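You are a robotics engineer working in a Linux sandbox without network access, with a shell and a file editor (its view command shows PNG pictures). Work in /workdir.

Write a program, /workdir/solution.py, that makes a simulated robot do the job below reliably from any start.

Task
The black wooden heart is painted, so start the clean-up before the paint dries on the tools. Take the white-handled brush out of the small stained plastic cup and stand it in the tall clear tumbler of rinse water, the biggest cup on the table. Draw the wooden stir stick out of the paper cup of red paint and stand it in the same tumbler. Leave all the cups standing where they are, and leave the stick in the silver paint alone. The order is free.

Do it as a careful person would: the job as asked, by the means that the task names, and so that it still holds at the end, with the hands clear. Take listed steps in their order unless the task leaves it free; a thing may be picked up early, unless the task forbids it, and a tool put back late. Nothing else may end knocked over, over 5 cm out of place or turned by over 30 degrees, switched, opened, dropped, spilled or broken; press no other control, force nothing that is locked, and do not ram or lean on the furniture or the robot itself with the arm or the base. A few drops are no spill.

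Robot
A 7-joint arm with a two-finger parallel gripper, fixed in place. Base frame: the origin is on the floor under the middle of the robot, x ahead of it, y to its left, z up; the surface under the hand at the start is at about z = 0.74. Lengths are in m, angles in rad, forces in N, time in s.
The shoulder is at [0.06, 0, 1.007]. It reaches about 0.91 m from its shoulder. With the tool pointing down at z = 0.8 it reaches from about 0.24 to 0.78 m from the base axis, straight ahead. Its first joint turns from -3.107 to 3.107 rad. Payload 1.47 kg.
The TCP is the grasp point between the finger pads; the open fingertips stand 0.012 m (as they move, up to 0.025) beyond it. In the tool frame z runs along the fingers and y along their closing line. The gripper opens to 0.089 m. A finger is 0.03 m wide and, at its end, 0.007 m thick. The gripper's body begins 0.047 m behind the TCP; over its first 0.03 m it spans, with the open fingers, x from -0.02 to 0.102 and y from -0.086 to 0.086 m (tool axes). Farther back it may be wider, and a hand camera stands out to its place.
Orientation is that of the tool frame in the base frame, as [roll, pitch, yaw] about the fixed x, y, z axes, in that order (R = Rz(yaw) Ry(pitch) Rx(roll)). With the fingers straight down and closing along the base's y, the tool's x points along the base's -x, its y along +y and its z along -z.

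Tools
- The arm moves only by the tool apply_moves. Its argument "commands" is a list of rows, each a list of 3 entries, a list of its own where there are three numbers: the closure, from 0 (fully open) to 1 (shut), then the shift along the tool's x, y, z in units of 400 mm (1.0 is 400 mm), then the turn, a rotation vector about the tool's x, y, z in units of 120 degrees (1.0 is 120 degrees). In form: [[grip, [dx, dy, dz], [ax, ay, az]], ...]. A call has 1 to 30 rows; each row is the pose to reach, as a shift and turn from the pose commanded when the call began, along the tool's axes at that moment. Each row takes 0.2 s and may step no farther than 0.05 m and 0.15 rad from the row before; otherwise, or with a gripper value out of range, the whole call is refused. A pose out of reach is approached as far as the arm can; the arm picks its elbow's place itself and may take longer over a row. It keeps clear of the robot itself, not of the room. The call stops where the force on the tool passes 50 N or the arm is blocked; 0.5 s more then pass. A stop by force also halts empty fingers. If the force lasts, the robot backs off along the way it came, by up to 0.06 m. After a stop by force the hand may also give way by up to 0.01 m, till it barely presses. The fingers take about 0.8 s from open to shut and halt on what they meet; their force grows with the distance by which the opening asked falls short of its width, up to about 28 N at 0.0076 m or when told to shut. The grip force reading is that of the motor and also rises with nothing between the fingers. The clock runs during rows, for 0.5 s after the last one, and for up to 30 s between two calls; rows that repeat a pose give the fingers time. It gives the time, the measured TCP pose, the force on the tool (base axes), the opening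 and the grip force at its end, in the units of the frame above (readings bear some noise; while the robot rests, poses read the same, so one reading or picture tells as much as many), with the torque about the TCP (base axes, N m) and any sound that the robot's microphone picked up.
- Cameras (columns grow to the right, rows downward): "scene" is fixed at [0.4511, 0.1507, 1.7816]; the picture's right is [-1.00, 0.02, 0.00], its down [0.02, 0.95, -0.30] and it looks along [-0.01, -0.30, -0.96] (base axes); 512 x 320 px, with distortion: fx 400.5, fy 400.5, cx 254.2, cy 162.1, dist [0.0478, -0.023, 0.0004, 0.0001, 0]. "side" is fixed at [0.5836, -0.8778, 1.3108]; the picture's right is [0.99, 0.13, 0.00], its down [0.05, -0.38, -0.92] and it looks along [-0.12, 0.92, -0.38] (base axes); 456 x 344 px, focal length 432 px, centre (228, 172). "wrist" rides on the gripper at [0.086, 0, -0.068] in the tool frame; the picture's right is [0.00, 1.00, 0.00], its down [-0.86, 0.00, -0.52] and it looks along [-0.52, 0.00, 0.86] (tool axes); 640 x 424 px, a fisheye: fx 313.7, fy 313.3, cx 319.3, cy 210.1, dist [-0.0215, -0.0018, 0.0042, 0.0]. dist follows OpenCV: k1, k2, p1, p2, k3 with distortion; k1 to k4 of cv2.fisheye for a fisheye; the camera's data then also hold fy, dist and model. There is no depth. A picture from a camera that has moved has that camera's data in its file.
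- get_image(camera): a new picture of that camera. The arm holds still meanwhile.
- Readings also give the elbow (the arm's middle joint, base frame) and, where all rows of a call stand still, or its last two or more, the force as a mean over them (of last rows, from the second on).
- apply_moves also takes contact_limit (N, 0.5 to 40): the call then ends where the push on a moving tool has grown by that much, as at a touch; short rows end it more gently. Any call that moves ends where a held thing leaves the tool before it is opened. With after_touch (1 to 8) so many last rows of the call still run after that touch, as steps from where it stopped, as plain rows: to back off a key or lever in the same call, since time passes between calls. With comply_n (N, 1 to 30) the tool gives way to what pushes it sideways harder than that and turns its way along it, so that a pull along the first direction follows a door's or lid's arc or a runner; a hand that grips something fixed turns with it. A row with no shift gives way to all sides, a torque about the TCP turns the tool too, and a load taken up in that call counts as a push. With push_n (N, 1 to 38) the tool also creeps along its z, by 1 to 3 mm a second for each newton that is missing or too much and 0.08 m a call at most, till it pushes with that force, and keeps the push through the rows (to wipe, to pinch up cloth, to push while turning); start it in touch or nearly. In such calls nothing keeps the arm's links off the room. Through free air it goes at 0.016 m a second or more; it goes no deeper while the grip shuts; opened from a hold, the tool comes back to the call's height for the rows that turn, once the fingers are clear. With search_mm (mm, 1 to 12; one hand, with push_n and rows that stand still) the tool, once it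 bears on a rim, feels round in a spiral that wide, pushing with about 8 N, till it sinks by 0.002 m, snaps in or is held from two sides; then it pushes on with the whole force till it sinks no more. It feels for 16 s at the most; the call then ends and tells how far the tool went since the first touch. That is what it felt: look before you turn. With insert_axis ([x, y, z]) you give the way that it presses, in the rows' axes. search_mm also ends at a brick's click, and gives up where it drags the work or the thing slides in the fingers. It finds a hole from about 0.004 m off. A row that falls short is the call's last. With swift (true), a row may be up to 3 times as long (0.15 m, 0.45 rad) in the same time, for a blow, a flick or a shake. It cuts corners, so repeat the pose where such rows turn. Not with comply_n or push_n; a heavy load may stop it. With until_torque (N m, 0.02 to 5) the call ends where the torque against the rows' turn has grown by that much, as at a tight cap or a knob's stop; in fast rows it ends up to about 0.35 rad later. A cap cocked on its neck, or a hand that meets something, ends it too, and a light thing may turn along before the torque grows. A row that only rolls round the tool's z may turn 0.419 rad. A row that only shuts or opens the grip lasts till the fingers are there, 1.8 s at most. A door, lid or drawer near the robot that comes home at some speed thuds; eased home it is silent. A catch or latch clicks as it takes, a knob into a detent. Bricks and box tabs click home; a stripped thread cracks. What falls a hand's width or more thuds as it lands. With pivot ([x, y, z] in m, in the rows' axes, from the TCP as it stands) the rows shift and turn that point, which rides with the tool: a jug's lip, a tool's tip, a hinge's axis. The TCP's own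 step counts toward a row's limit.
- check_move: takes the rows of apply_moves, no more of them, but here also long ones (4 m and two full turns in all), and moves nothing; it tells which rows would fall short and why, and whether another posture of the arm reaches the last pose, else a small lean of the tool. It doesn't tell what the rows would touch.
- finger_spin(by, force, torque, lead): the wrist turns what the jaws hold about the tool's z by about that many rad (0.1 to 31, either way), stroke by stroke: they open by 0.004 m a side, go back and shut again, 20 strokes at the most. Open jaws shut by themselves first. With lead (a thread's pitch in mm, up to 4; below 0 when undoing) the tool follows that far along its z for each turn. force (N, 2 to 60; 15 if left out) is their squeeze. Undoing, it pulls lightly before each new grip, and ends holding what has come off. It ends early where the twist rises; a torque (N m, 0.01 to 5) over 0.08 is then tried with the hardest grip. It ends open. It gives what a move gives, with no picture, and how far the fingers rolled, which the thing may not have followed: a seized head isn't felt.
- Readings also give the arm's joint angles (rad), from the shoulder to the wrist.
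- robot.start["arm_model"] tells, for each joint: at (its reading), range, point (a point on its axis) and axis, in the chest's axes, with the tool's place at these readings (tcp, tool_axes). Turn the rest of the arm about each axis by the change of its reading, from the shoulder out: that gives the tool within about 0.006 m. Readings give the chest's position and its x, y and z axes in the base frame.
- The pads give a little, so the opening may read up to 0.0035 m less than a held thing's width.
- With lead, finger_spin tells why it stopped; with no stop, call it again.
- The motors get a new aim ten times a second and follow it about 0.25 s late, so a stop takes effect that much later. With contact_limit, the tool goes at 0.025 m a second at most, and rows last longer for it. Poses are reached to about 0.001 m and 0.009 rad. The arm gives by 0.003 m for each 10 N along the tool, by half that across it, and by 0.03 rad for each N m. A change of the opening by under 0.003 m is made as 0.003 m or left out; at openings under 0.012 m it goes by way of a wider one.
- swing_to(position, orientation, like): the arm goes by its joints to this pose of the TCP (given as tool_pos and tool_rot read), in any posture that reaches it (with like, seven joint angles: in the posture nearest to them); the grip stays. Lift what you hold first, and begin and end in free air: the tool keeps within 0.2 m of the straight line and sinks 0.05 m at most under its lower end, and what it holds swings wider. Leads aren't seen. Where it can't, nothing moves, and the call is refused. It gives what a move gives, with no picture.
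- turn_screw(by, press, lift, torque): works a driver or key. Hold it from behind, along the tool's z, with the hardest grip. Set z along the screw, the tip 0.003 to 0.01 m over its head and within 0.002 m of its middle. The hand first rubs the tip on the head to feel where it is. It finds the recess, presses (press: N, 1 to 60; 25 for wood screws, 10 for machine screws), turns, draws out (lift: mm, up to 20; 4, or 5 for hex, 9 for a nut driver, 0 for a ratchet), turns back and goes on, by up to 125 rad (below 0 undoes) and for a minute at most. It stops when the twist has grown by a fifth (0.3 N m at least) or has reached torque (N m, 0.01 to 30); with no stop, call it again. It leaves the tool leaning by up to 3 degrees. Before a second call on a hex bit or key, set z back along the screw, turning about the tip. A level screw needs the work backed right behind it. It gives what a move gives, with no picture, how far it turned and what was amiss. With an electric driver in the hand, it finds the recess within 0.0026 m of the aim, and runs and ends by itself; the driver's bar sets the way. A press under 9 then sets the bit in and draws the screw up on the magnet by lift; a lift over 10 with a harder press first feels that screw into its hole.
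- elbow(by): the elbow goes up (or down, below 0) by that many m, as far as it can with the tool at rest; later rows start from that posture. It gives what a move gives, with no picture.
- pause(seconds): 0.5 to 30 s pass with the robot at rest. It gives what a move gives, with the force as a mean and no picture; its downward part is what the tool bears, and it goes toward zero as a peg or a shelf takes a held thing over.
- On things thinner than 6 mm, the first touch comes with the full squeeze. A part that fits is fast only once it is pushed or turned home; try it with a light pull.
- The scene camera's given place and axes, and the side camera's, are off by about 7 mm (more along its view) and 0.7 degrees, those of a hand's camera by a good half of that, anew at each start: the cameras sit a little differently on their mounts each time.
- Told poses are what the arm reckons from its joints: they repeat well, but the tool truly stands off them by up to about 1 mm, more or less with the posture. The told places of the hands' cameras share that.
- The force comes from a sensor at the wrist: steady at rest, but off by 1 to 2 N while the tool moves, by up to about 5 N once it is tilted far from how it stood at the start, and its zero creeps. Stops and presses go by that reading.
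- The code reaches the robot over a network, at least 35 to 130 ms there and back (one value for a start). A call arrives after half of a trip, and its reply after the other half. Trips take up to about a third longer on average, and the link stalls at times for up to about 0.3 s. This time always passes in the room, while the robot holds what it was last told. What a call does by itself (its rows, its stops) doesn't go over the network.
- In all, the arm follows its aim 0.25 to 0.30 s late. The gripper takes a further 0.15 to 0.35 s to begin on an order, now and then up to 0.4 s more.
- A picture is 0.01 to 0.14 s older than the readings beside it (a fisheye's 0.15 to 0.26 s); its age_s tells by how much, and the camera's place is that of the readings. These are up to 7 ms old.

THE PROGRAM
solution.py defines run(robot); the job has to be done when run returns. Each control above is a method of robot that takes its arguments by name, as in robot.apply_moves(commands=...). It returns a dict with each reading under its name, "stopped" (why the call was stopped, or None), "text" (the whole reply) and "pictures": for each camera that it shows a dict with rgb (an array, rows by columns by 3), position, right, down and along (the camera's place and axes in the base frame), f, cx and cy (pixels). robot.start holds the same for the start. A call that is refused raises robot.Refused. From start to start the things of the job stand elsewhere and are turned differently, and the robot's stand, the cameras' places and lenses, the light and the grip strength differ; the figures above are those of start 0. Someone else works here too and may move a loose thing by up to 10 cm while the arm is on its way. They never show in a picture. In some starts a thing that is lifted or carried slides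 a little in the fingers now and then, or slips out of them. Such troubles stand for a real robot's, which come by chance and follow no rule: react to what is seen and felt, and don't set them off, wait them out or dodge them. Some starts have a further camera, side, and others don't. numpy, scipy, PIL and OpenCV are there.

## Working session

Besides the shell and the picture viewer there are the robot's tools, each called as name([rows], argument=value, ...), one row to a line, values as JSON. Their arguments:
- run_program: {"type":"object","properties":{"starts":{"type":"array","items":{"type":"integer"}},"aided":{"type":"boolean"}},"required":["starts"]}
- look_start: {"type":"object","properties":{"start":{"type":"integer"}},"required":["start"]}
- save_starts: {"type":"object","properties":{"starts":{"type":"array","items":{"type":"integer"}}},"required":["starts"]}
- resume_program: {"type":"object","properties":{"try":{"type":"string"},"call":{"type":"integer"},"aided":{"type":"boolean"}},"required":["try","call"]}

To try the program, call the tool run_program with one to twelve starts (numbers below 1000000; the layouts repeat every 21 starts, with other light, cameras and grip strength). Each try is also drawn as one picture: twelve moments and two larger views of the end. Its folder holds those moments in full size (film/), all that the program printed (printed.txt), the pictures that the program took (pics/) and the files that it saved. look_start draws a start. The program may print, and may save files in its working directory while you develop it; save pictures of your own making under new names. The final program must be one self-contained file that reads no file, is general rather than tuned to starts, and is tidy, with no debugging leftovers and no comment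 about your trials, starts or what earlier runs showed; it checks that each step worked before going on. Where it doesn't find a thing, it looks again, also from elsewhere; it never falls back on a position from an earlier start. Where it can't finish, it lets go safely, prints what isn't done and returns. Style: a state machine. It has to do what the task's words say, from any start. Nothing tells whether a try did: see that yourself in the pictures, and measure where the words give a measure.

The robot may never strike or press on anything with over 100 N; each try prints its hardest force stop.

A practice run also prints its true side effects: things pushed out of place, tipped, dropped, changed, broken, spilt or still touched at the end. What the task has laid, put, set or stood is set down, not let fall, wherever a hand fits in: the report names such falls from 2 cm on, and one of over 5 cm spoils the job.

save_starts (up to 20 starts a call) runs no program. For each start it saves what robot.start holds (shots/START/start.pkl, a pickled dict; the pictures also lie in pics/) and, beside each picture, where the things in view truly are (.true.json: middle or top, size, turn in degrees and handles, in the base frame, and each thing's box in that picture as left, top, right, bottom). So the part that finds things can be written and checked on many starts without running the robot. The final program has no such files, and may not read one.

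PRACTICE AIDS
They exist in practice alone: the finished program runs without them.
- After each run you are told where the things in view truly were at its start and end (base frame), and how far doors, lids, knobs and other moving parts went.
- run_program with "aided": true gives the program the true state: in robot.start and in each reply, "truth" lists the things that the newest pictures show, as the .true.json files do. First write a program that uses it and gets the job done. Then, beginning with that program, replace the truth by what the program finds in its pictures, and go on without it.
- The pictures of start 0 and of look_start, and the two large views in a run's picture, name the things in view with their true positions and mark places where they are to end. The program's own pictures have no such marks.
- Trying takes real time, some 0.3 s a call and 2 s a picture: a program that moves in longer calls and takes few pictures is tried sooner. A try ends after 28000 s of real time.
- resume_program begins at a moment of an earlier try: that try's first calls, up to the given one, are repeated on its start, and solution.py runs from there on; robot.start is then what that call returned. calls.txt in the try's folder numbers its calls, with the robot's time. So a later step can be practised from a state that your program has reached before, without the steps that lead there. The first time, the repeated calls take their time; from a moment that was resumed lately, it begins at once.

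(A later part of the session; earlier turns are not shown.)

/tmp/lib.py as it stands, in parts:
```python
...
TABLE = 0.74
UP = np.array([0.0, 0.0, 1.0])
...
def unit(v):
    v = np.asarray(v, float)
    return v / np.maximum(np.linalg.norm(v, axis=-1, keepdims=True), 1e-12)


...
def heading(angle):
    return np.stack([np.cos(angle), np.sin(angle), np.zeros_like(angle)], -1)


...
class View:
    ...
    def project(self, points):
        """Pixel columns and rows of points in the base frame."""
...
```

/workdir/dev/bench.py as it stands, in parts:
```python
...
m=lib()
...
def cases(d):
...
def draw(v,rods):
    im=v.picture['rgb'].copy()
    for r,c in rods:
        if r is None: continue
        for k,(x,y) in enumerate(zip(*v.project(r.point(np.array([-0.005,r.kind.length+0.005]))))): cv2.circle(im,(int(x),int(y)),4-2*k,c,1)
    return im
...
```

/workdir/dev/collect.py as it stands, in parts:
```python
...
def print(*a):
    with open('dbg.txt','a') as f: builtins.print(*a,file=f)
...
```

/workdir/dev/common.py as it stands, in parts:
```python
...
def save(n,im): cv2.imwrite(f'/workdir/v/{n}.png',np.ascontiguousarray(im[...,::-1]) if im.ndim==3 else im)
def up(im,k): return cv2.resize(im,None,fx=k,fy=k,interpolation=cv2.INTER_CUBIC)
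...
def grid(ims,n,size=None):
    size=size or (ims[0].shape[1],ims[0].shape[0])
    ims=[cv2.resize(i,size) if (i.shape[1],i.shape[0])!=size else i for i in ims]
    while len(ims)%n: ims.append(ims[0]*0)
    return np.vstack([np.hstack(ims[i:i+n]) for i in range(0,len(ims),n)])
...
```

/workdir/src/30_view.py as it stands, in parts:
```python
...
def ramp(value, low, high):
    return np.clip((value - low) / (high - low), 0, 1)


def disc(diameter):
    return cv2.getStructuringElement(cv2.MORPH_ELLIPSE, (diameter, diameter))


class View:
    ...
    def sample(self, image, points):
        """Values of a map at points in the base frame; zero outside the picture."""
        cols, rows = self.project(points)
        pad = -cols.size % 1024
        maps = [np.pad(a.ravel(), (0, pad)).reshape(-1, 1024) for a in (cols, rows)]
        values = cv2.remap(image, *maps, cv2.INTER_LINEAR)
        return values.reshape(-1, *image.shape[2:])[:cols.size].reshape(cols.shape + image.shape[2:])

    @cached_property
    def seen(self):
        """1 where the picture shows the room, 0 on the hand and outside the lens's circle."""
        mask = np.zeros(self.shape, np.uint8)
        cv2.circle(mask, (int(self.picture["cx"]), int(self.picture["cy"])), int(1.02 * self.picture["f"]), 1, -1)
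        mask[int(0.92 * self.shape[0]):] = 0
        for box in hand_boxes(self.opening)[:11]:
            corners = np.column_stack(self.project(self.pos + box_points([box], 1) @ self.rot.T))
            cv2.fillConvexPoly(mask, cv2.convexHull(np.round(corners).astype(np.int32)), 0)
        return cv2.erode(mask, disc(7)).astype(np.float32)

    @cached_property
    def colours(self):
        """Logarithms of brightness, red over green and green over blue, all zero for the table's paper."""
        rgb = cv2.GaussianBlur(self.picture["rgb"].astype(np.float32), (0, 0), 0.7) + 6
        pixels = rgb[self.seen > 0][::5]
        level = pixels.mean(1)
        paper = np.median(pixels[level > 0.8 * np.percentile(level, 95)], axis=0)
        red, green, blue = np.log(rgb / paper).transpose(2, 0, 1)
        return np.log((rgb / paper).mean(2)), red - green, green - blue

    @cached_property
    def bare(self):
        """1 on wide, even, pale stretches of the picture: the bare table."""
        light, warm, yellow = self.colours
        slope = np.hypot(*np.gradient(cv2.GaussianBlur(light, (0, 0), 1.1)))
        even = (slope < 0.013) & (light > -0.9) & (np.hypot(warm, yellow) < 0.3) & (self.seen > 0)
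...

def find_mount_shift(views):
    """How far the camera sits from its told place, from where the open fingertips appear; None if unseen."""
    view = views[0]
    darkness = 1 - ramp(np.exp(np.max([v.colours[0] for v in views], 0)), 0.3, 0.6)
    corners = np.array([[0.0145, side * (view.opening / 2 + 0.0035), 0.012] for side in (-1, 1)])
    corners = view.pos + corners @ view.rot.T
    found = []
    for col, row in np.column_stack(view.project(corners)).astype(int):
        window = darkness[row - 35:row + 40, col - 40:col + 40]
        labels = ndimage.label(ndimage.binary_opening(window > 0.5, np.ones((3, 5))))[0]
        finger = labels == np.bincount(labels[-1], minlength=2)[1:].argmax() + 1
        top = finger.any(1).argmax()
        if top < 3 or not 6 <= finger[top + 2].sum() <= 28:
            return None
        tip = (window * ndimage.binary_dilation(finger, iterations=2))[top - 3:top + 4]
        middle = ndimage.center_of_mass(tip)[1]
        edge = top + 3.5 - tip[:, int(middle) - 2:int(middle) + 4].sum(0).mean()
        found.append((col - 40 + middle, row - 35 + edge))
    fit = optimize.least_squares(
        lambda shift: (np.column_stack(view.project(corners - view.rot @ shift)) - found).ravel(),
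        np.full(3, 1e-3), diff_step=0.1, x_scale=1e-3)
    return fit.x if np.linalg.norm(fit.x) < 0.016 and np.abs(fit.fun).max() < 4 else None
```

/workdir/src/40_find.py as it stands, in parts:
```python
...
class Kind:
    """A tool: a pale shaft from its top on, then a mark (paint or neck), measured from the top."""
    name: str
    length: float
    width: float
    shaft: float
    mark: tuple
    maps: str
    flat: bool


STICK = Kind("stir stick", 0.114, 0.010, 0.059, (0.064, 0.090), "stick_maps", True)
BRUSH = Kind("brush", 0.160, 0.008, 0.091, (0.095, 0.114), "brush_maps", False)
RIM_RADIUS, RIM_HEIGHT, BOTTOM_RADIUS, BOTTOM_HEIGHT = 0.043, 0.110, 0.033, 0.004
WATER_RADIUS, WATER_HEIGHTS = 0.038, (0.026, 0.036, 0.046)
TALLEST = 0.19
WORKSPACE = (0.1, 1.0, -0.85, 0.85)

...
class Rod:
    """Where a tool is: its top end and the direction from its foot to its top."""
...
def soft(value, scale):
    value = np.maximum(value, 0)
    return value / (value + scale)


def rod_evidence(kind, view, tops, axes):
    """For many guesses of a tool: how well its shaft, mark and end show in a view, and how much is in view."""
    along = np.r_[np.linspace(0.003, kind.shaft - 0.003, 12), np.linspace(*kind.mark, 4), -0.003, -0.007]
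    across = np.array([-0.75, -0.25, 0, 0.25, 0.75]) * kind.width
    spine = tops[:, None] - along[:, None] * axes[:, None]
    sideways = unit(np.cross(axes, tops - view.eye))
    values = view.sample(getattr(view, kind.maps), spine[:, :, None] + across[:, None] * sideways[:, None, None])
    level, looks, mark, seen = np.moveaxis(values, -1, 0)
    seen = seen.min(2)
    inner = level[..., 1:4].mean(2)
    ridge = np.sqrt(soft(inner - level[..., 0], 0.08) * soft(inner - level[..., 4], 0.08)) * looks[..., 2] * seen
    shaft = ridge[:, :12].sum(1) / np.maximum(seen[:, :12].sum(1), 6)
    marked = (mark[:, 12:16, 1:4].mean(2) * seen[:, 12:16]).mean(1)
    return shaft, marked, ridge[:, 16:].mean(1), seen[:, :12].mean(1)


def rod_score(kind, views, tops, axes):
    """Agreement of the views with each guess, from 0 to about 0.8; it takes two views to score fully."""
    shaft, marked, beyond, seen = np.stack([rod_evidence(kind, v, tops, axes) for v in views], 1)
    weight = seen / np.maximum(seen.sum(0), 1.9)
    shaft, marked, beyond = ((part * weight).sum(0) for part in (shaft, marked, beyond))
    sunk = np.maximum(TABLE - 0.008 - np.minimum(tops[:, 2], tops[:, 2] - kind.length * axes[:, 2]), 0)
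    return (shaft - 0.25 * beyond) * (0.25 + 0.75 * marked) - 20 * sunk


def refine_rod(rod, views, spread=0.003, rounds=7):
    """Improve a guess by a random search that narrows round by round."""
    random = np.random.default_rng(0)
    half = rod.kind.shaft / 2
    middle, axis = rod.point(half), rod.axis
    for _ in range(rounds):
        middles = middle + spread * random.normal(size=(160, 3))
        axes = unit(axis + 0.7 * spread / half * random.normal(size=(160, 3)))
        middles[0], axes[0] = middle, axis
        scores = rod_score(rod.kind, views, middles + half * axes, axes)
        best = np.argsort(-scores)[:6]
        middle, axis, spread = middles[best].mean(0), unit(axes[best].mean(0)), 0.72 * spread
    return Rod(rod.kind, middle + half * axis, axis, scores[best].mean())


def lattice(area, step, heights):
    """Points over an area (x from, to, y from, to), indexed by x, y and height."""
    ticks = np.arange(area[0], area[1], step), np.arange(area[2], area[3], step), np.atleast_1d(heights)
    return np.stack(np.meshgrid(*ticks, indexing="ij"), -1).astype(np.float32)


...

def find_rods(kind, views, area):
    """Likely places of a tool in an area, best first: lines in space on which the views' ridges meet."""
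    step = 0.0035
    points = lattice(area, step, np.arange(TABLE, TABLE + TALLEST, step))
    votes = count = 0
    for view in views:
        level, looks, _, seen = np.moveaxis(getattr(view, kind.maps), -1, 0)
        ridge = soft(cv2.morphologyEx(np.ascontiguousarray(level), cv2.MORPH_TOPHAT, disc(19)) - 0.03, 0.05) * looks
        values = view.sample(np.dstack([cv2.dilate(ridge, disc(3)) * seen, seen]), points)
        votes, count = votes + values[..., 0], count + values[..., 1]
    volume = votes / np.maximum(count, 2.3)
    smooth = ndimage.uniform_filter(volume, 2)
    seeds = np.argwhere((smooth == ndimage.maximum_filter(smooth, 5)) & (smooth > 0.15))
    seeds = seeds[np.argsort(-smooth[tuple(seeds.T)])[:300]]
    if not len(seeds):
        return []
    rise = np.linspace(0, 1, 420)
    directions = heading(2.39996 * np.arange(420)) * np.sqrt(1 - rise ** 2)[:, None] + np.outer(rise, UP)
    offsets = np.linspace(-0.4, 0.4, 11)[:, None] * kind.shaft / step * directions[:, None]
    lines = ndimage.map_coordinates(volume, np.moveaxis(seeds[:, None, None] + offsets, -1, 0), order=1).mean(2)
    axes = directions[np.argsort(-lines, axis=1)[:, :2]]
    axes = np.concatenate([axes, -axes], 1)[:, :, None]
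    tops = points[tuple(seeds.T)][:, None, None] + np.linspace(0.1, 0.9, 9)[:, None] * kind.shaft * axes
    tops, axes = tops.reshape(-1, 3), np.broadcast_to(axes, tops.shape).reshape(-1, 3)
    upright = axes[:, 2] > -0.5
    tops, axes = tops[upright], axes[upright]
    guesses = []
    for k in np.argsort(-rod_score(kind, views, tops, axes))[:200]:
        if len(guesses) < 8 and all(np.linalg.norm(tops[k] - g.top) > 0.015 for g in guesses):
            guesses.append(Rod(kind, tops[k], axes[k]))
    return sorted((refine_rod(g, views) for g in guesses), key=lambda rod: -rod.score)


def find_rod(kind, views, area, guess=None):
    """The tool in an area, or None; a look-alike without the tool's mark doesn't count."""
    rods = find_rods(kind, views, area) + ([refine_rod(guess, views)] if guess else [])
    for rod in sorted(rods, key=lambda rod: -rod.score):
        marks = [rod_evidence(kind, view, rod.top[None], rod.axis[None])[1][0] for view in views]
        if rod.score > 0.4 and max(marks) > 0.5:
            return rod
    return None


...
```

View /workdir/v/a.png

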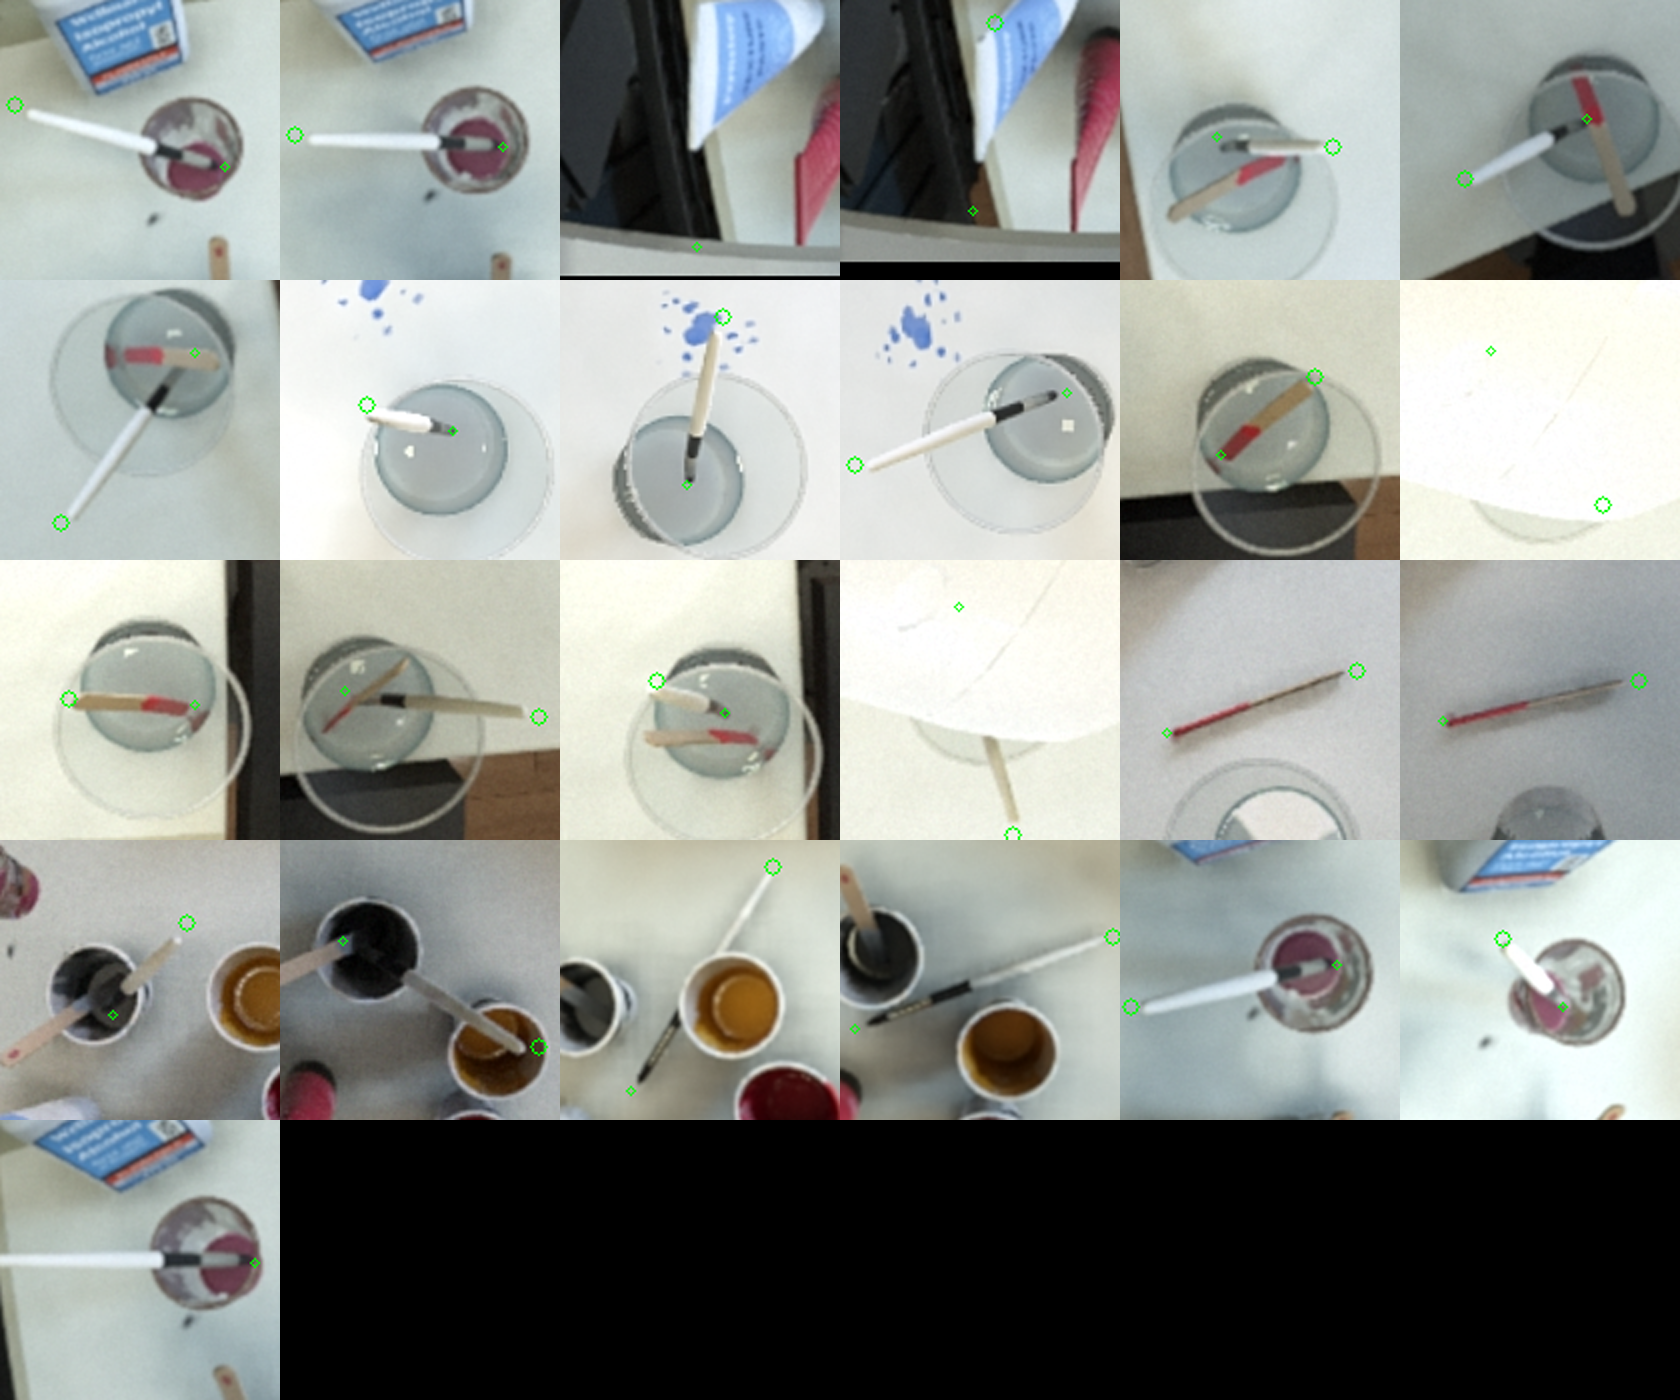

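```bash
cd /workdir && cp -r src /tmp/src_v1 && python3 - <<'E'
import re
p='src/30_view.py'; s=open(p).read()
a=s.index('    @cached_property\n    def stick_maps'); b=s.index('def find_mount_shift')
s=s[:a]+'''    @cached_property
    def stick_maps(self):
        """Channels: how wood-coloured a pixel is, whether it may be the stick's wood, or its red paint, and seen."""
        _, warm, yellow = self.colours
        wood = 1.5 * np.clip(np.minimum(warm, yellow), 0, 0.3) * (1 - ramp(np.maximum(warm, yellow), 0.5, 0.75))
        red = ramp(warm - np.maximum(yellow, 0), 0.15, 0.5)
        return np.dstack([wood, ramp(wood, 0.03, 0.12), red, self.seen])

    @cached_property
    def brush_maps(self):
        """Channels: how bright a pixel is, whether it may be the white handle, or the thin black neck, and seen."""
        light, warm, yellow = self.colours
        grey = 1 - ramp(np.hypot(warm, yellow), 0.25, 0.45)
        thin = ramp(cv2.morphologyEx(np.exp(light), cv2.MORPH_BLACKHAT, disc(19)), 0.08, 0.22)
        return np.dstack([np.maximum(light, -0.7), grey * ramp(light, -0.7, -0.35),
                          grey * thin * ramp(-light, 0.35, 0.8), self.seen])


'''+s[b:]
open(p,'w').write(s)
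p='src/40_find.py'; s=open(p).read()
a=s.index('def rod_evidence'); b=s.index('def refine_rod')
s=s[:a]+'''def rod_evidence(kind, view, tops, axes):
    """For many guesses of a tool: how well its shaft, mark and end show in a view, and how much is in view."""
    along = np.r_[np.linspace(0.003, kind.shaft - 0.003, 12), np.linspace(*kind.mark, 4), -0.003, -0.007]
    across = np.array([-0.75, -0.25, 0, 0.25, 0.75]) * kind.width
    spine = tops[:, None] - along[:, None] * axes[:, None]
    sideways = unit(np.cross(axes, tops - view.eye))
    values = view.sample(getattr(view, kind.maps), spine[:, :, None] + across[:, None] * sideways[:, None, None])
    level, looks, mark, seen = np.moveaxis(values, -1, 0)
    seen = seen.min(2)
    contrast = level[..., 1:4].mean(2, keepdims=True) - level[..., ::4]
    contrast = np.maximum(contrast, -kind.shaded * contrast - 0.01)
    ridge = np.sqrt(soft(contrast, 0.08).prod(2)) * looks[..., 2] * seen
    shaft = ridge[:, :12].sum(1) / np.maximum(seen[:, :12].sum(1), 6)
    marked = (mark[:, 12:16, 1:4].mean(2) * seen[:, 12:16]).mean(1)
    return shaft, marked, ridge[:, 16:].mean(1), seen[:, :12].mean(1)


def rod_score(kind, views, tops, axes):
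    """Agreement of the three best views with each guess, from 0 to about 0.8; it takes two to score fully."""
    evidence = np.stack([rod_evidence(kind, view, tops, axes) for view in views], 1)
    best = np.argsort(-evidence[0] * (0.25 + evidence[1]) - 1e-3 * evidence[3], axis=0)[:3]
    shaft, marked, beyond, seen = np.take_along_axis(evidence, best[None], 1)
    weight = seen / np.maximum(seen.sum(0), 1.9)
    shaft, marked, beyond = ((part * weight).sum(0) for part in (shaft, marked, beyond))
    lowest = np.minimum(tops[:, 2], tops[:, 2] - kind.length * axes[:, 2]) - TABLE
    unsupported = np.abs(lowest - np.clip(lowest, -0.008, 0.065))
    return (shaft - 0.25 * beyond) * (0.15 + 0.85 * marked) - 20 * unsupported


'''+s[b:]
a=s.index('def find_rods'); b=s.index('def find_rod(')
s=s[:a]+'''def find_rods(kind, views, area):
    """Likely places of a tool in an area, best first: lines through points where the views show its mark begin."""
    points = lattice(area, 0.003, np.arange(TABLE - 0.003, TABLE + 0.09, 0.003))
    votes = count = 0
    for view in views:
        _, looks, mark, seen = cv2.split(getattr(view, kind.maps))
        joint = np.sqrt(cv2.GaussianBlur(mark, (0, 0), 1.5) * cv2.GaussianBlur(looks, (0, 0), 2.5))
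        values = view.sample(np.dstack([soft(joint, 0.3) * seen, seen]), points)
        votes, count = votes + values[..., 0], count + values[..., 1]
    volume = votes / np.maximum(count, 2)
    seeds = np.argwhere((volume == ndimage.maximum_filter(volume, 5)) & (volume > 0.25))
    seeds = seeds[np.argsort(-volume[tuple(seeds.T)])[:SEEDS]]
    rise = np.linspace(0, 1, 700) ** 1.2
    axes = heading(2.39996 * np.arange(len(rise))) * np.sqrt(1 - rise ** 2)[:, None] + np.outer(rise, UP)
    guesses = []
    for point in points[tuple(seeds.T)]:
        tops = point + kind.mark[0] * axes
        scores = rod_score(kind, views, tops, axes)
        guesses.append(Rod(kind, tops[scores.argmax()], axes[scores.argmax()], scores.max()))
    guesses = sorted(guesses, key=lambda rod: -rod.score)[:10]
    return sorted((refine_rod(guess, views) for guess in guesses), key=lambda rod: -rod.score)


'''+s[b:]
s=s.replace('    flat: bool\n','    shaded: float\n    flat: bool\n').replace('"stick_maps", True)','"stick_maps", 0.0, True)').replace('"brush_maps", False)','"brush_maps", 0.6, False)').replace('TALLEST = 0.19','TALLEST = 0.19\nSEEDS = 100')
open(p,'w').write(s)
E
cd dev; time OMP_NUM_THREADS=1 python3 bench.py | sed 's/  */ /g'
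```

```text
006_start2 0 survey4 brush home true 0.56 hit 0.42 false 0.46 [ 0.91 -0.48 0.79] err [0. 8. 1.] 3.3s SECOND
006_start4 0 survey4 brush home true 0.48 hit 0.47 false 0.48 [ 0.65 -0.51 0.79] err [3. 3. 1.] 3.1s SECOND
007_start2 11 survey4 stir stick tumbler true 0.25 hit 0.25 false 0.31 [ 0.65 -0.15 0.82] err [ 5. -1. -2.] 2.6s SECOND
007_start2 11 survey10 brush home true 0.74 hit 0.00 false 0.45 [ 0.7 -0.42 0.79] err 7.5s MISS
007_start4 0 survey4 brush home true 0.48 hit 0.42 false 0.46 [ 0.65 -0.53 0.77] err [ 5. 7. -1.] 3.1s SECOND
008_start17 6 survey4 brush home true 0.53 hit 0.47 false 0.48 [ 0.64 -0.48 0.79] err [-3. 2. 5.] 3.1s SECOND
008_start17 29 survey4 brush tumbler true 0.51 hit 0.00 false 0.44 [ 0.64 -0.48 0.79] err 3.1s MISS
008_start17 29 survey10 brush tumbler true 0.47 hit 0.00 false 0.45 [ 0.65 -0.56 0.79] err 7.7s MISS
008_start4 0 survey4 brush home true 0.42 hit 0.47 false 0.48 [ 0.64 -0.52 0.78] err [-2. -9. 9.] 3.3s SECOND
008_start4 15 survey4 stir stick tumbler true 0.21 hit 0.21 false 0.26 [ 0.6 -0.16 0.79] err [ -2. 4. -10.] 3.3s SECOND
008_start4 23 survey4 stir stick tumbler true 0.21 hit 0.22 false 0.28 [ 0.99 -0.03 0.83] err [ -5. 1. -13.] 3.1s SECOND
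008_start4 33 survey4 stir stick tumbler true 0.21 hit 0.22 false 0.22 [ 0.62 -0.15 0.8 ] err [ -5. 1. -13.] 3.4s SECOND
008_start4 33 survey4 brush home true 0.42 hit 0.43 false 0.46 [ 0.86 -0.48 0.79] err [-2. 3. 13.] 3.2s SECOND
008_start4 33 survey7 brush home true 0.74 hit 0.00 false 0.40 [ 0.66 -0.52 0.78] err 5.7s MISS
008_start4 43 survey4 stir stick tumbler true 0.20 hit 0.20 false 0.27 [ 0.61 -0.15 0.79] err [-1. 4. -8.] 3.3s SECOND
008_start4 43 survey4 brush home true 0.43 hit 0.41 false 0.45 [ 0.86 -0.48 0.79] err [3. 9. 1.] 3.4s SECOND
008_start4 61 survey4 stir stick tumbler true 0.08 hit 0.00 false 0.29 [ 0.99 -0.03 0.83] err 3.4s MISS
008_start4 61 survey10 stir stick tumbler true 0.24 hit 0.25 false 0.29 [ 1. -0.03 0.83] err [-5. 2. -8.] 7.7s SECOND
008_start4 61 survey4 brush tumbler true 0.19 hit 0.00 false 0.44 [ 0.65 -0.51 0.78] err 3.2s MISS
008_start4 61 survey10 brush tumbler true 0.29 hit 0.00 false 0.43 [ 0.65 -0.51 0.78] err 7.9s MISS
009_start21 0 survey4 brush home true 0.43 hit 0.48 false 0.50 [ 0.65 -0.53 0.77] err [-3. 1. 11.] 3.1s SECOND
009_start21 9 survey4 brush lying true 0.39 hit 0.38 false 0.48 [ 0.87 -0.5 0.77] err [0. 2. 6.] 3.4s SECOND
009_start21 9 survey7 brush lying true 0.46 hit 0.46 false 0.48 [ 0.65 -0.43 0.78] err [ 4. -3. 5.] 5.6s SECOND
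009_start22 12 survey4 brush lying true 0.33 hit 0.00 false 0.41 [ 0.63 -0.47 0.83] err 3.4s MISS
009_start22 12 survey7 brush lying true 0.37 hit 0.37 false 0.47 [ 0.84 -0.51 0.79] err [ 1. -2. -4.] 5.5s SECOND
009_start24 18 close2 brush lying true 0.59 hit 0.00 false 0.37 [ 0.62 -0.12 0.83] err 1.2s MISS
009_start26 6 survey4 stir stick lying true 0.07 hit 0.00 false 0.21 [0.94 0.11 0.82] err 2.6s MISS
009_start26 6 survey7 stir stick lying true 0.18 hit 0.00 false 0.29 [ 0.9 -0.51 0.8 ] err 5.2s MISS
009_start26 6 survey4 brush home true 0.39 hit 0.00 false 0.46 [ 0.88 -0.43 0.81] err 3.1s MISS
009_start26 15 close2 brush home true 0.19 hit 0.00 false 0.32 [ 0.77 -0.07 0.8 ] err 1.2s MISS
009_start28 9 survey4 brush lying true 0.39 hit 0.39 false 0.47 [ 0.66 -0.41 0.8 ] err [ 3. 1. -7.] 3.4s SECOND
009_start28 9 survey7 brush lying true 0.39 hit 0.39 false 0.45 [ 0.65 -0.52 0.78] err [ 4. 1. -6.] 5.6s SECOND
009_start31 6 survey4 brush lying true 0.29 hit 0.00 false 0.46 [ 0.7 -0.42 0.79] err 3.2s MISS
009_start31 6 survey7 brush lying true 0.37 hit 0.00 false 0.47 [ 0.77 -0.58 0.78] err 5.8s MISS
009_start35 6 survey4 brush lying true 0.44 hit 0.44 false 0.47 [ 0.71 -0.54 0.78] err [ 0. -2. 2.] 3.4s SECOND
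009_start38 0 survey4 brush home true 0.50 hit 0.46 false 0.46 [ 0.66 -0.47 0.79] err [6. 4. 2.] 3.2s SECOND
009_start38 9 survey4 brush lying true 0.39 hit 0.44 false 0.46 [ 0.65 -0.47 0.79] err [ 6. -5. -11.] 3.3s SECOND
009_start38 18 close2 brush lying true 0.51 hit 0.00 false 0.33 [ 0.74 -0.15 0.84] err 1.2s MISS
('close', 'brush', 'home') 19 true min/med 0.19 0.69 hit min/med 0.00 0.69 false med/max 0.32 0.53 bad 1
('close', 'brush', 'lying') 7 true min/med 0.38 0.45 hit min/med 0.00 0.40 false med/max 0.33 0.37 bad 2
('close', 'brush', 'tumbler') 3 true min/med 0.28 0.38 hit min/med 0.28 0.34 false med/max 0.19 0.24 bad 0
('close', 'stir stick', 'home') 13 true min/med 0.76 0.79 hit min/med 0.76 0.79 false med/max 0.24 0.42 bad 0
('close', 'stir stick', 'lying') 8 true min/med 0.19 0.63 hit min/med 0.19 0.63 false med/max 0.18 0.22 bad 0
('close', 'stir stick', 'tumbler') 4 true min/med 0.31 0.32 hit min/med 0.31 0.32 false med/max 0.03 0.08 bad 0
('surve', 'brush', 'home') 33 true min/med 0.39 0.55 hit min/med 0.00 0.48 false med/max 0.45 0.50 bad 12
('surve', 'brush', 'lying') 14 true min/med 0.29 0.39 hit min/med 0.00 0.41 false med/max 0.46 0.48 bad 10
('surve', 'brush', 'tumbler') 4 true min/med 0.19 0.38 hit min/med 0.00 0.00 false med/max 0.44 0.45 bad 4
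('surve', 'stir stick', 'home') 23 true min/med 0.65 0.71 hit min/med 0.60 0.70 false med/max 0.27 0.30 bad 0
('surve', 'stir stick', 'lying') 18 true min/med 0.07 0.54 hit min/med 0.00 0.54 false med/max 0.28 0.37 bad 2
('surve', 'stir stick', 'tumbler') 10 true min/med 0.08 0.23 hit min/med 0.00 0.23 false med/max 0.28 0.31 bad 7
real	3m51.964s
user	7m5.235s
sys	0m20.987s
```

```bash
cd /workdir/dev && cat > t.py <<'E'
from bench import *
ims=[]
def crop(v,r,k=2.0,h=70,mp=False):
    x,y=[int(a) for a in v.project(r.middle)]; im=draw(v,[(r,(0,255,0))])
    if mp: M=getattr(v,r.kind.maps); im=(np.dstack([M[...,2],M[...,1]*0.6,M[...,0]*0])*255).astype(np.uint8)
    im=np.pad(im,((300,300),(300,300),(0,0)))
    x=np.clip(x,-100,740); y=np.clip(y,-100,520)
    return up(im[y+300-h:y+300+h,x+300-h:x+300+h],k)
if __name__=='__main__':
  for d,ii in (('008_start4',(0,)),('009_start21',(0,)),('009_start38',(0,))):
    for i,typ,k,V,t in cases(d):
        if i in ii and k is m.BRUSH:
            R=m.find_rods(k,V,m.WORKSPACE); f=[r for r in R if np.linalg.norm(r.middle-t.middle)>0.04][0]
            for r in (f,t):
                ev=np.array([np.ravel(m.rod_evidence(k,v,r.top[None],r.axis[None])) for v in V]); print(ev.T.round(2).tolist())
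                ims+=[crop(v,r) for v in V[1:]]+[crop(v,r,mp=True) for v in V[1:]]
            break
  save('a',grid(ims,6,(250,250)))
E
python3 t.py
```

```text
[[0.6800000071525574, 0.5299999713897705, 0.4699999988079071, 0.019999999552965164], [0.6000000238418579, 0.9200000166893005, 0.9800000190734863, 0.0], [0.0, 0.0, 0.0, 0.0], [0.5, 1.0, 1.0, 0.029999999329447746]]
[[0.0, 0.6600000262260437, 0.5600000023841858, 0.27000001072883606], [0.0, 0.05000000074505806, 0.7799999713897705, 0.8799999952316284], [0.0, 0.20000000298023224, 0.03999999910593033, 0.0], [0.0, 1.0, 1.0, 0.8299999833106995]]
[[0.5600000023841858, 0.5799999833106995, 0.47999998927116394, 0.0], [0.5699999928474426, 0.9700000286102295, 0.9900000095367432, 0.0], [0.0, 0.0, 0.0, 0.0], [0.41999998688697815, 1.0, 1.0, 0.0]]
[[0.0, 0.3400000035762787, 0.7200000286102295, 0.6399999856948853], [0.0, 0.009999999776482582, 1.0, 0.75], [0.0, 0.05000000074505806, 0.03999999910593033, 0.0], [0.0, 1.0, 1.0, 0.8299999833106995]]
[[0.38999998569488525, 0.6000000238418579, 0.550000011920929, 0.36000001430511475], [0.9300000071525574, 0.9599999785423279, 0.7599999904632568, 0.5400000214576721], [0.009999999776482582, 0.019999999552965164, 0.0, 0.0], [1.0, 1.0, 1.0, 1.0]]
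[[0.0, 0.699999988079071, 0.2199999988079071, 0.4699999988079071], [0.0, 0.029999999329447746, 0.7400000095367432, 0.9900000095367432], [0.0, 0.5600000023841858, 0.03999999910593033, 0.0], [0.0, 1.0, 1.0, 1.0]]
```

View /workdir/v/a.png

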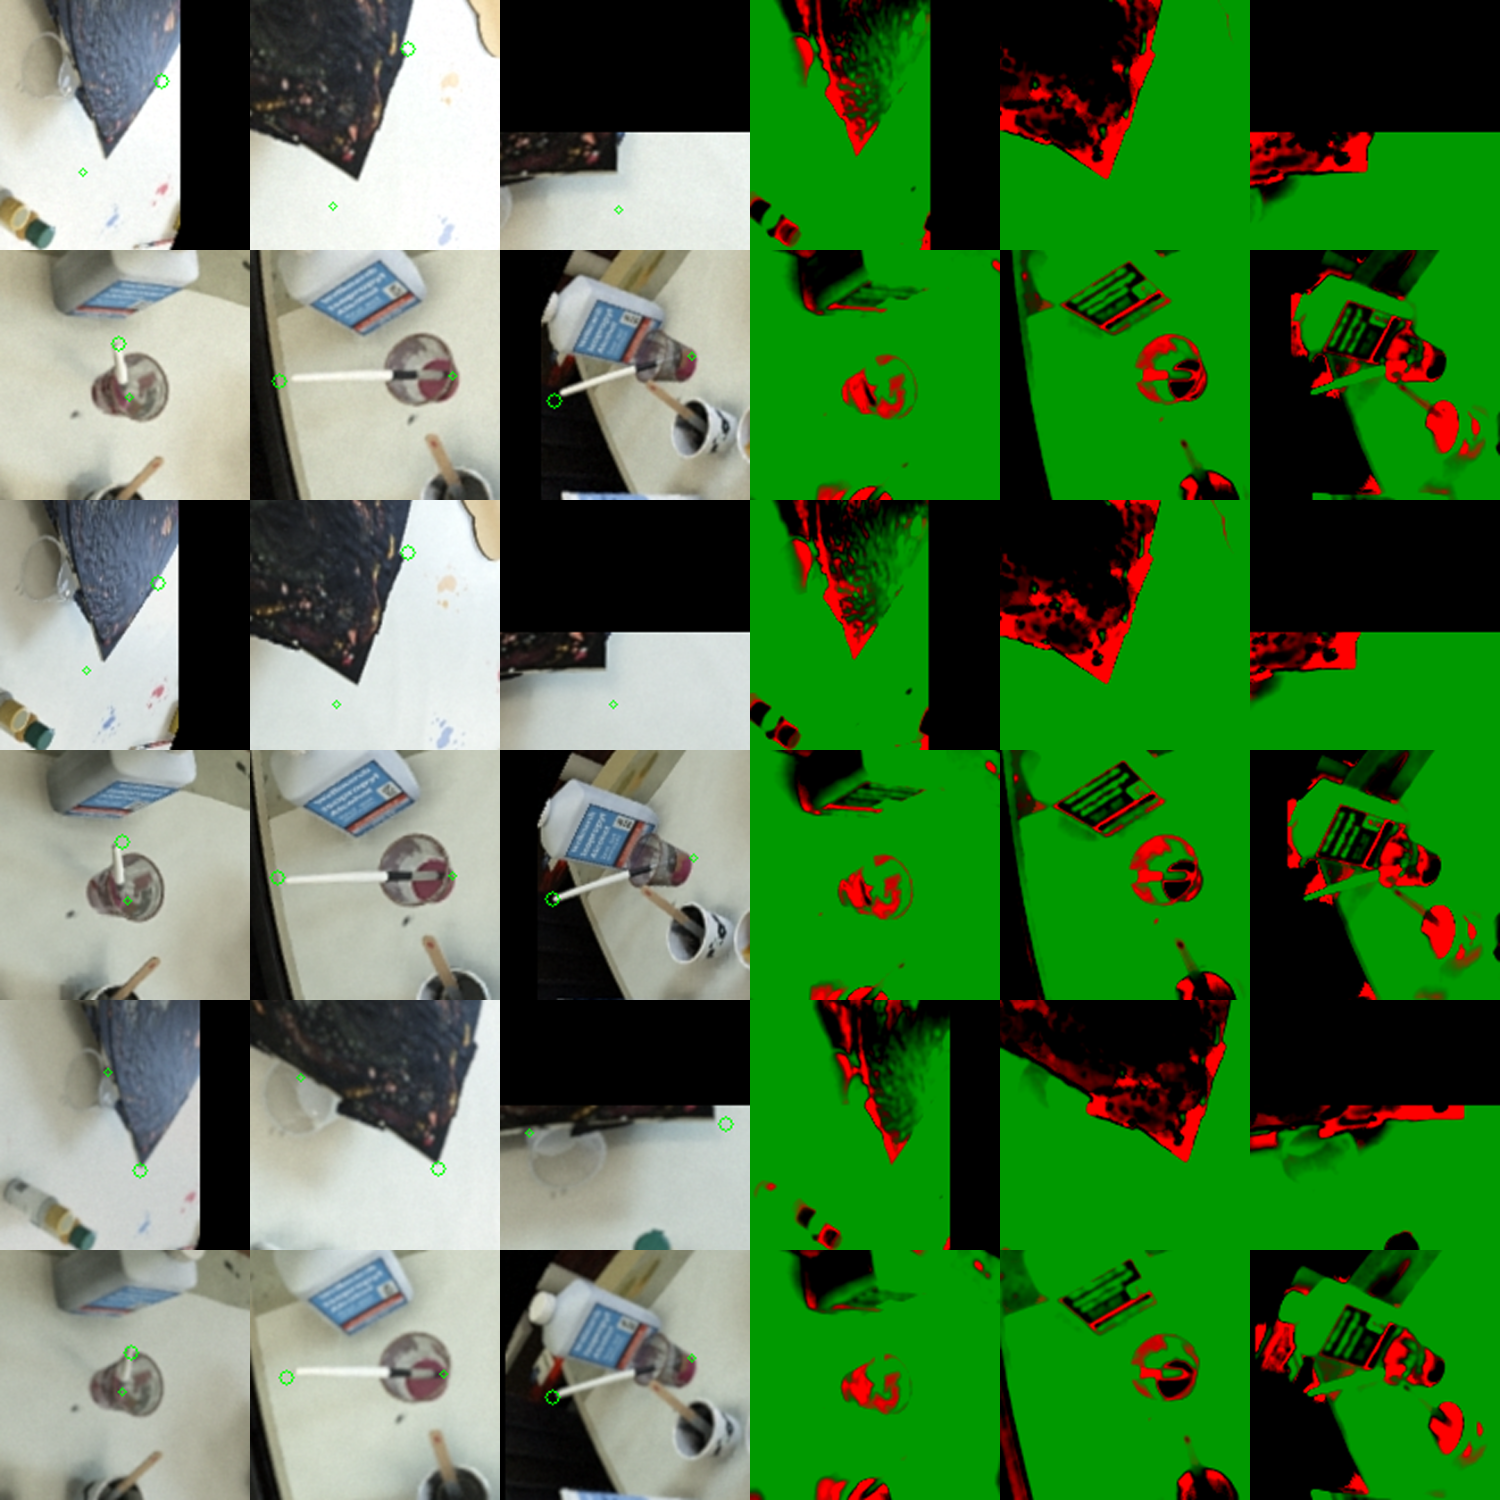

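```bash
cd /workdir && python3 - <<'E'
p='src/30_view.py'; s=open(p).read()
s=s.replace("np.maximum(light, -0.7), grey","light, grey")
open(p,'w').write(s)
p='src/40_find.py'; s=open(p).read()
s=s.replace('''    contrast = np.maximum(contrast, -kind.shaded * contrast - 0.01)
    ridge = np.sqrt(soft(contrast, 0.08).prod(2)) * looks[..., 2] * seen
''','''    bright, dark = (np.sqrt(soft(side, 0.08).prod(2)) for side in (contrast, -contrast - 0.01))
    ridge = np.maximum(bright, kind.shaded * dark) * looks[..., 1:4].mean(2) * seen
''').replace('''    marked = (mark[:, 12:16, 1:4].mean(2) * seen[:, 12:16]).mean(1)
''','''    marked = (mark[..., 1:4].mean(2) * (1 - kind.shaded * (1 - ramp(dark, 0.2, 0.7))) * seen)[:, 12:16].mean(1)
''').replace('''    shaft, marked, beyond = ((part * weight).sum(0) for part in (shaft, marked, beyond))
''','''    shaft, beyond = (shaft * weight).sum(0), (beyond * weight).sum(0)
    marked = np.sort(marked, axis=0)[-2:].mean(0)
''').replace('0.6, False','0.8, False')
open(p,'w').write(s)
E
cd dev; time OMP_NUM_THREADS=1 python3 bench.py | sed 's/  */ /g'
```

```text
007_start2 11 survey4 stir stick tumbler true 0.24 hit 0.24 false 0.34 [ 0.65 -0.15 0.82] err [ 3. -2. -4.] 2.9s SECOND
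007_start2 11 survey10 brush home true 0.76 hit 0.35 false 0.35 [ 0.73 -0.14 0.83] err [ -1. -10. 10.] 8.4s SECOND
008_start17 29 survey4 brush tumbler true 0.48 hit 0.00 false 0.23 [ 0.45 -0.83 0.74] err 3.6s MISS
008_start17 29 survey10 brush tumbler true 0.50 hit 0.00 false 0.30 [ 0.72 -0.16 0.77] err 8.8s MISS
008_start2 0 survey4 brush home true 0.70 hit 0.00 false 0.18 [ 0.75 -0.07 0.79] err 3.6s MISS
008_start4 15 survey4 stir stick tumbler true 0.19 hit 0.19 false 0.26 [ 0.61 -0.15 0.8 ] err [-2. 4. -8.] 3.5s SECOND
008_start4 15 survey4 brush home true 0.71 hit 0.00 false 0.20 [ 0.45 -0.83 0.74] err 3.6s MISS
008_start4 23 survey4 stir stick tumbler true 0.19 hit 0.20 false 0.28 [ 0.62 -0.15 0.8 ] err [ -5. 1. -13.] 3.6s SECOND
008_start4 33 survey4 stir stick tumbler true 0.19 hit 0.20 false 0.28 [ 0.61 -0.15 0.8 ] err [ -5. 1. -13.] 3.6s SECOND
008_start4 43 survey4 stir stick tumbler true 0.19 hit 0.19 false 0.30 [ 0.61 -0.15 0.8 ] err [-3. 3. -8.] 3.4s SECOND
008_start4 61 survey4 stir stick tumbler true 0.08 hit 0.00 false 0.29 [ 0.99 -0.03 0.83] err 3.4s MISS
008_start4 61 survey10 stir stick tumbler true 0.21 hit 0.22 false 0.36 [ 1. -0.02 0.83] err [-5. 3. -8.] 7.8s SECOND
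008_start4 61 survey4 brush tumbler true 0.10 hit 0.00 false 0.22 [ 0.62 -0.15 0.79] err 3.4s MISS
008_start4 61 survey10 brush tumbler true 0.27 hit 0.00 false 0.31 [ 0.69 -0.08 0.76] err 8.5s MISS
009_start21 18 close2 brush lying true 0.39 hit 0.00 false 0.20 [ 0.66 -0.12 0.83] err 1.4s MISS
009_start26 6 survey4 stir stick lying true 0.07 hit 0.00 false 0.19 [0.96 0.14 0.83] err 2.7s MISS
009_start26 6 survey7 stir stick lying true 0.14 hit 0.00 false 0.29 [ 0.9 -0.51 0.8 ] err 5.5s MISS
009_start26 15 close2 brush home true 0.16 hit 0.00 false 0.21 [ 0.76 -0.07 0.82] err 1.3s MISS
009_start31 0 survey4 brush home true 0.73 hit 0.48 false 0.19 [ 0.8 -0.1 0.8] err [-1. -6. 9.] 3.2s SECOND
009_start35 0 survey4 brush home true 0.76 hit 0.00 false 0.21 [ 0.75 -0.07 0.79] err 3.3s MISS
('close', 'brush', 'home') 19 true min/med 0.16 0.66 hit min/med 0.00 0.64 false med/max 0.20 0.39 bad 1
('close', 'brush', 'lying') 7 true min/med 0.35 0.43 hit min/med 0.00 0.38 false med/max 0.21 0.25 bad 1
('close', 'brush', 'tumbler') 3 true min/med 0.40 0.45 hit min/med 0.40 0.45 false med/max 0.10 0.13 bad 0
('close', 'stir stick', 'home') 13 true min/med 0.76 0.78 hit min/med 0.76 0.78 false med/max 0.25 0.41 bad 0
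('close', 'stir stick', 'lying') 8 true min/med 0.14 0.62 hit min/med 0.13 0.62 false med/max 0.18 0.19 bad 0
('close', 'stir stick', 'tumbler') 4 true min/med 0.43 0.44 hit min/med 0.43 0.44 false med/max 0.03 0.09 bad 0
('surve', 'brush', 'home') 33 true min/med 0.30 0.70 hit min/med 0.00 0.57 false med/max 0.20 0.35 bad 5
('surve', 'brush', 'lying') 14 true min/med 0.32 0.39 hit min/med 0.29 0.38 false med/max 0.23 0.37 bad 0
('surve', 'brush', 'tumbler') 4 true min/med 0.10 0.37 hit min/med 0.00 0.00 false med/max 0.27 0.31 bad 4
('surve', 'stir stick', 'home') 23 true min/med 0.57 0.69 hit min/med 0.51 0.68 false med/max 0.28 0.34 bad 0
('surve', 'stir stick', 'lying') 18 true min/med 0.07 0.51 hit min/med 0.00 0.51 false med/max 0.29 0.38 bad 2
('surve', 'stir stick', 'tumbler') 10 true min/med 0.08 0.20 hit min/med 0.00 0.21 false med/max 0.29 0.36 bad 7
real	4m3.938s
user	7m33.383s
sys	0m22.192s
```

```bash
cd /workdir && python3 - <<'E'
p='src/40_find.py'; s=open(p).read()
s=s.replace('''def find_rods(kind, views, area):''','''def joint_map(kind, view):
    """How much each pixel looks like the place where a tool's shaft meets its mark."""
    level, looks, mark, seen = cv2.split(getattr(view, kind.maps))
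    bright, dark = (cv2.morphologyEx(level, way, disc(15)) for way in (cv2.MORPH_TOPHAT, cv2.MORPH_BLACKHAT))
    ridge = cv2.blur(soft(np.maximum(bright, 0.5 * kind.shaded * dark) - 0.02, 0.1) * looks * seen, (3, 3))
    joint = np.zeros_like(ridge)
    for way in heading(np.arange(32) * np.pi / 16)[:, :2]:
        shaft = sum(np.roll(ridge, np.round(pixels * way).astype(int), (0, 1)) for pixels in range(3, 28, 4)) / 7
        marked = sum(np.roll(mark, np.round(pixels * way).astype(int), (0, 1)) for pixels in (-2, -5)) / 2
        joint = np.maximum(joint, shaft * shaft * marked)
    return np.dstack([cv2.GaussianBlur(np.sqrt(joint), (0, 0), 1.2) * seen, seen])


def find_rods(kind, views, area):''')
a=s.index('    votes = count = 0\n'); b=s.index('    seeds = np.argwhere((volume')
s=s[:a]+'''    votes, count = np.moveaxis(sum(view.sample(joint_map(kind, view), points) for view in views), -1, 0)
    volume = votes / np.maximum(count, 2)
'''+s[b:]
s=s.replace('(volume > 0.25)','(volume > 0.1)').replace('tops = point + kind.mark[0] * axes','tops = point + (kind.shaft + 0.002) * axes')
s=s.replace('''        middles = middle + spread * random.normal(size=(160, 3))
''','''        middles = middle + spread * (random.normal(size=(160, 3)) + 1.5 * random.normal(size=(160, 1)) * axis)
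''').replace('rounds=7','rounds=9').replace('0.72 * spread','0.76 * spread')
open(p,'w').write(s)
E
cd dev; time OMP_NUM_THREADS=1 python3 bench.py | sed 's/  */ /g'
```

```text
006_start9 7 close3 brush home true 0.54 hit 0.00 false 0.23 [ 0.74 -0.04 0.8 ] err 1.7s MISS
007_start2 11 survey4 stir stick tumbler true 0.24 hit 0.24 false 0.29 [ 0.66 -0.14 0.81] err [ 3. -2. -3.] 3.0s SECOND
008_start17 29 survey4 brush tumbler true 0.48 hit 0.00 false 0.27 [ 0.69 -0.15 0.78] err 3.7s MISS
008_start4 15 survey4 stir stick tumbler true 0.19 hit 0.19 false 0.23 [ 0.62 -0.14 0.79] err [-1. 4. -5.] 3.7s SECOND
008_start4 15 survey4 brush home true 0.71 hit 0.00 false 0.24 [ 0.69 -0.08 0.78] err 3.4s MISS
008_start4 23 survey4 stir stick tumbler true 0.20 hit 0.00 false 0.28 [ 0.62 -0.15 0.8 ] err 3.4s MISS
008_start4 33 survey4 stir stick tumbler true 0.19 hit 0.19 false 0.28 [ 0.99 -0.03 0.83] err [-1. 3. -3.] 3.8s SECOND
008_start4 43 survey4 stir stick tumbler true 0.19 hit 0.19 false 0.26 [ 0.61 -0.15 0.79] err [-1. 3. -4.] 3.6s SECOND
008_start4 61 survey4 stir stick tumbler true 0.08 hit 0.00 false 0.29 [ 0.99 -0.03 0.83] err 3.8s MISS
008_start4 61 survey10 stir stick tumbler true 0.22 hit 0.22 false 0.31 [ 0.99 -0.03 0.83] err [ 1. 0. -3.] 8.8s SECOND
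008_start4 61 survey4 brush tumbler true 0.13 hit 0.00 false 0.18 [ 0.7 -0.1 0.74] err 3.6s MISS
008_start4 61 survey10 brush tumbler true 0.27 hit 0.00 false 0.46 [ 0.6 -0.11 0.81] err 8.8s MISS
009_start22 12 survey7 brush lying true 0.34 hit 0.28 false 0.29 [ 0.67 -0.16 0.8 ] err [13. 5. -3.] 6.4s SECOND
009_start26 6 survey4 stir stick lying true 0.07 hit 0.00 false 0.25 [ 0.68 -0.13 0.76] err 2.8s MISS
009_start26 6 survey7 stir stick lying true 0.14 hit 0.00 false 0.28 [ 0.85 -0.57 0.78] err 5.5s MISS
009_start26 6 survey7 brush home true 0.39 hit 0.00 false 0.24 [ 0.63 -0.17 0.81] err 6.6s MISS
009_start26 13 close2 stir stick lying true 0.14 hit 0.13 false 0.17 [ 0.64 -0.15 0.82] err [1. 6. 7.] 0.4s SECOND
009_start26 15 close2 brush home true 0.16 hit 0.00 false 0.22 [ 0.88 -0.09 0.83] err 1.5s MISS
009_start31 0 survey4 brush home true 0.73 hit 0.44 false 0.21 [ 0.87 -0.41 0.82] err [5. 5. 4.] 4.0s SECOND
009_start31 6 survey7 brush lying true 0.37 hit 0.00 false 0.28 [ 0.77 -0.09 0.76] err 6.1s MISS
009_start38 9 survey4 brush lying true 0.32 hit 0.00 false 0.29 [ 0.7 -0.14 0.79] err 4.1s MISS
('close', 'brush', 'home') 19 true min/med 0.16 0.66 hit min/med 0.00 0.66 false med/max 0.22 0.38 bad 2
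('close', 'brush', 'lying') 7 true min/med 0.35 0.44 hit min/med 0.35 0.44 false med/max 0.23 0.27 bad 0
('close', 'brush', 'tumbler') 3 true min/med 0.40 0.46 hit min/med 0.40 0.46 false med/max 0.11 0.15 bad 0
('close', 'stir stick', 'home') 13 true min/med 0.76 0.79 hit min/med 0.76 0.79 false med/max 0.19 0.38 bad 0
('close', 'stir stick', 'lying') 8 true min/med 0.14 0.62 hit min/med 0.13 0.62 false med/max 0.18 0.22 bad 1
('close', 'stir stick', 'tumbler') 4 true min/med 0.43 0.44 hit min/med 0.43 0.44 false med/max 0.08 0.11 bad 0
('surve', 'brush', 'home') 33 true min/med 0.29 0.70 hit min/med 0.00 0.64 false med/max 0.23 0.33 bad 3
('surve', 'brush', 'lying') 14 true min/med 0.31 0.39 hit min/med 0.00 0.37 false med/max 0.26 0.32 bad 3
('surve', 'brush', 'tumbler') 4 true min/med 0.13 0.38 hit min/med 0.00 0.00 false med/max 0.33 0.46 bad 3
('surve', 'stir stick', 'home') 23 true min/med 0.57 0.69 hit min/med 0.57 0.69 false med/max 0.24 0.31 bad 0
('surve', 'stir stick', 'lying') 18 true min/med 0.07 0.51 hit min/med 0.00 0.51 false med/max 0.31 0.39 bad 2
('surve', 'stir stick', 'tumbler') 10 true min/med 0.08 0.21 hit min/med 0.00 0.20 false med/max 0.29 0.34 bad 7
real	4m24.866s
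user	8m2.422s
sys	0m23.580s
```

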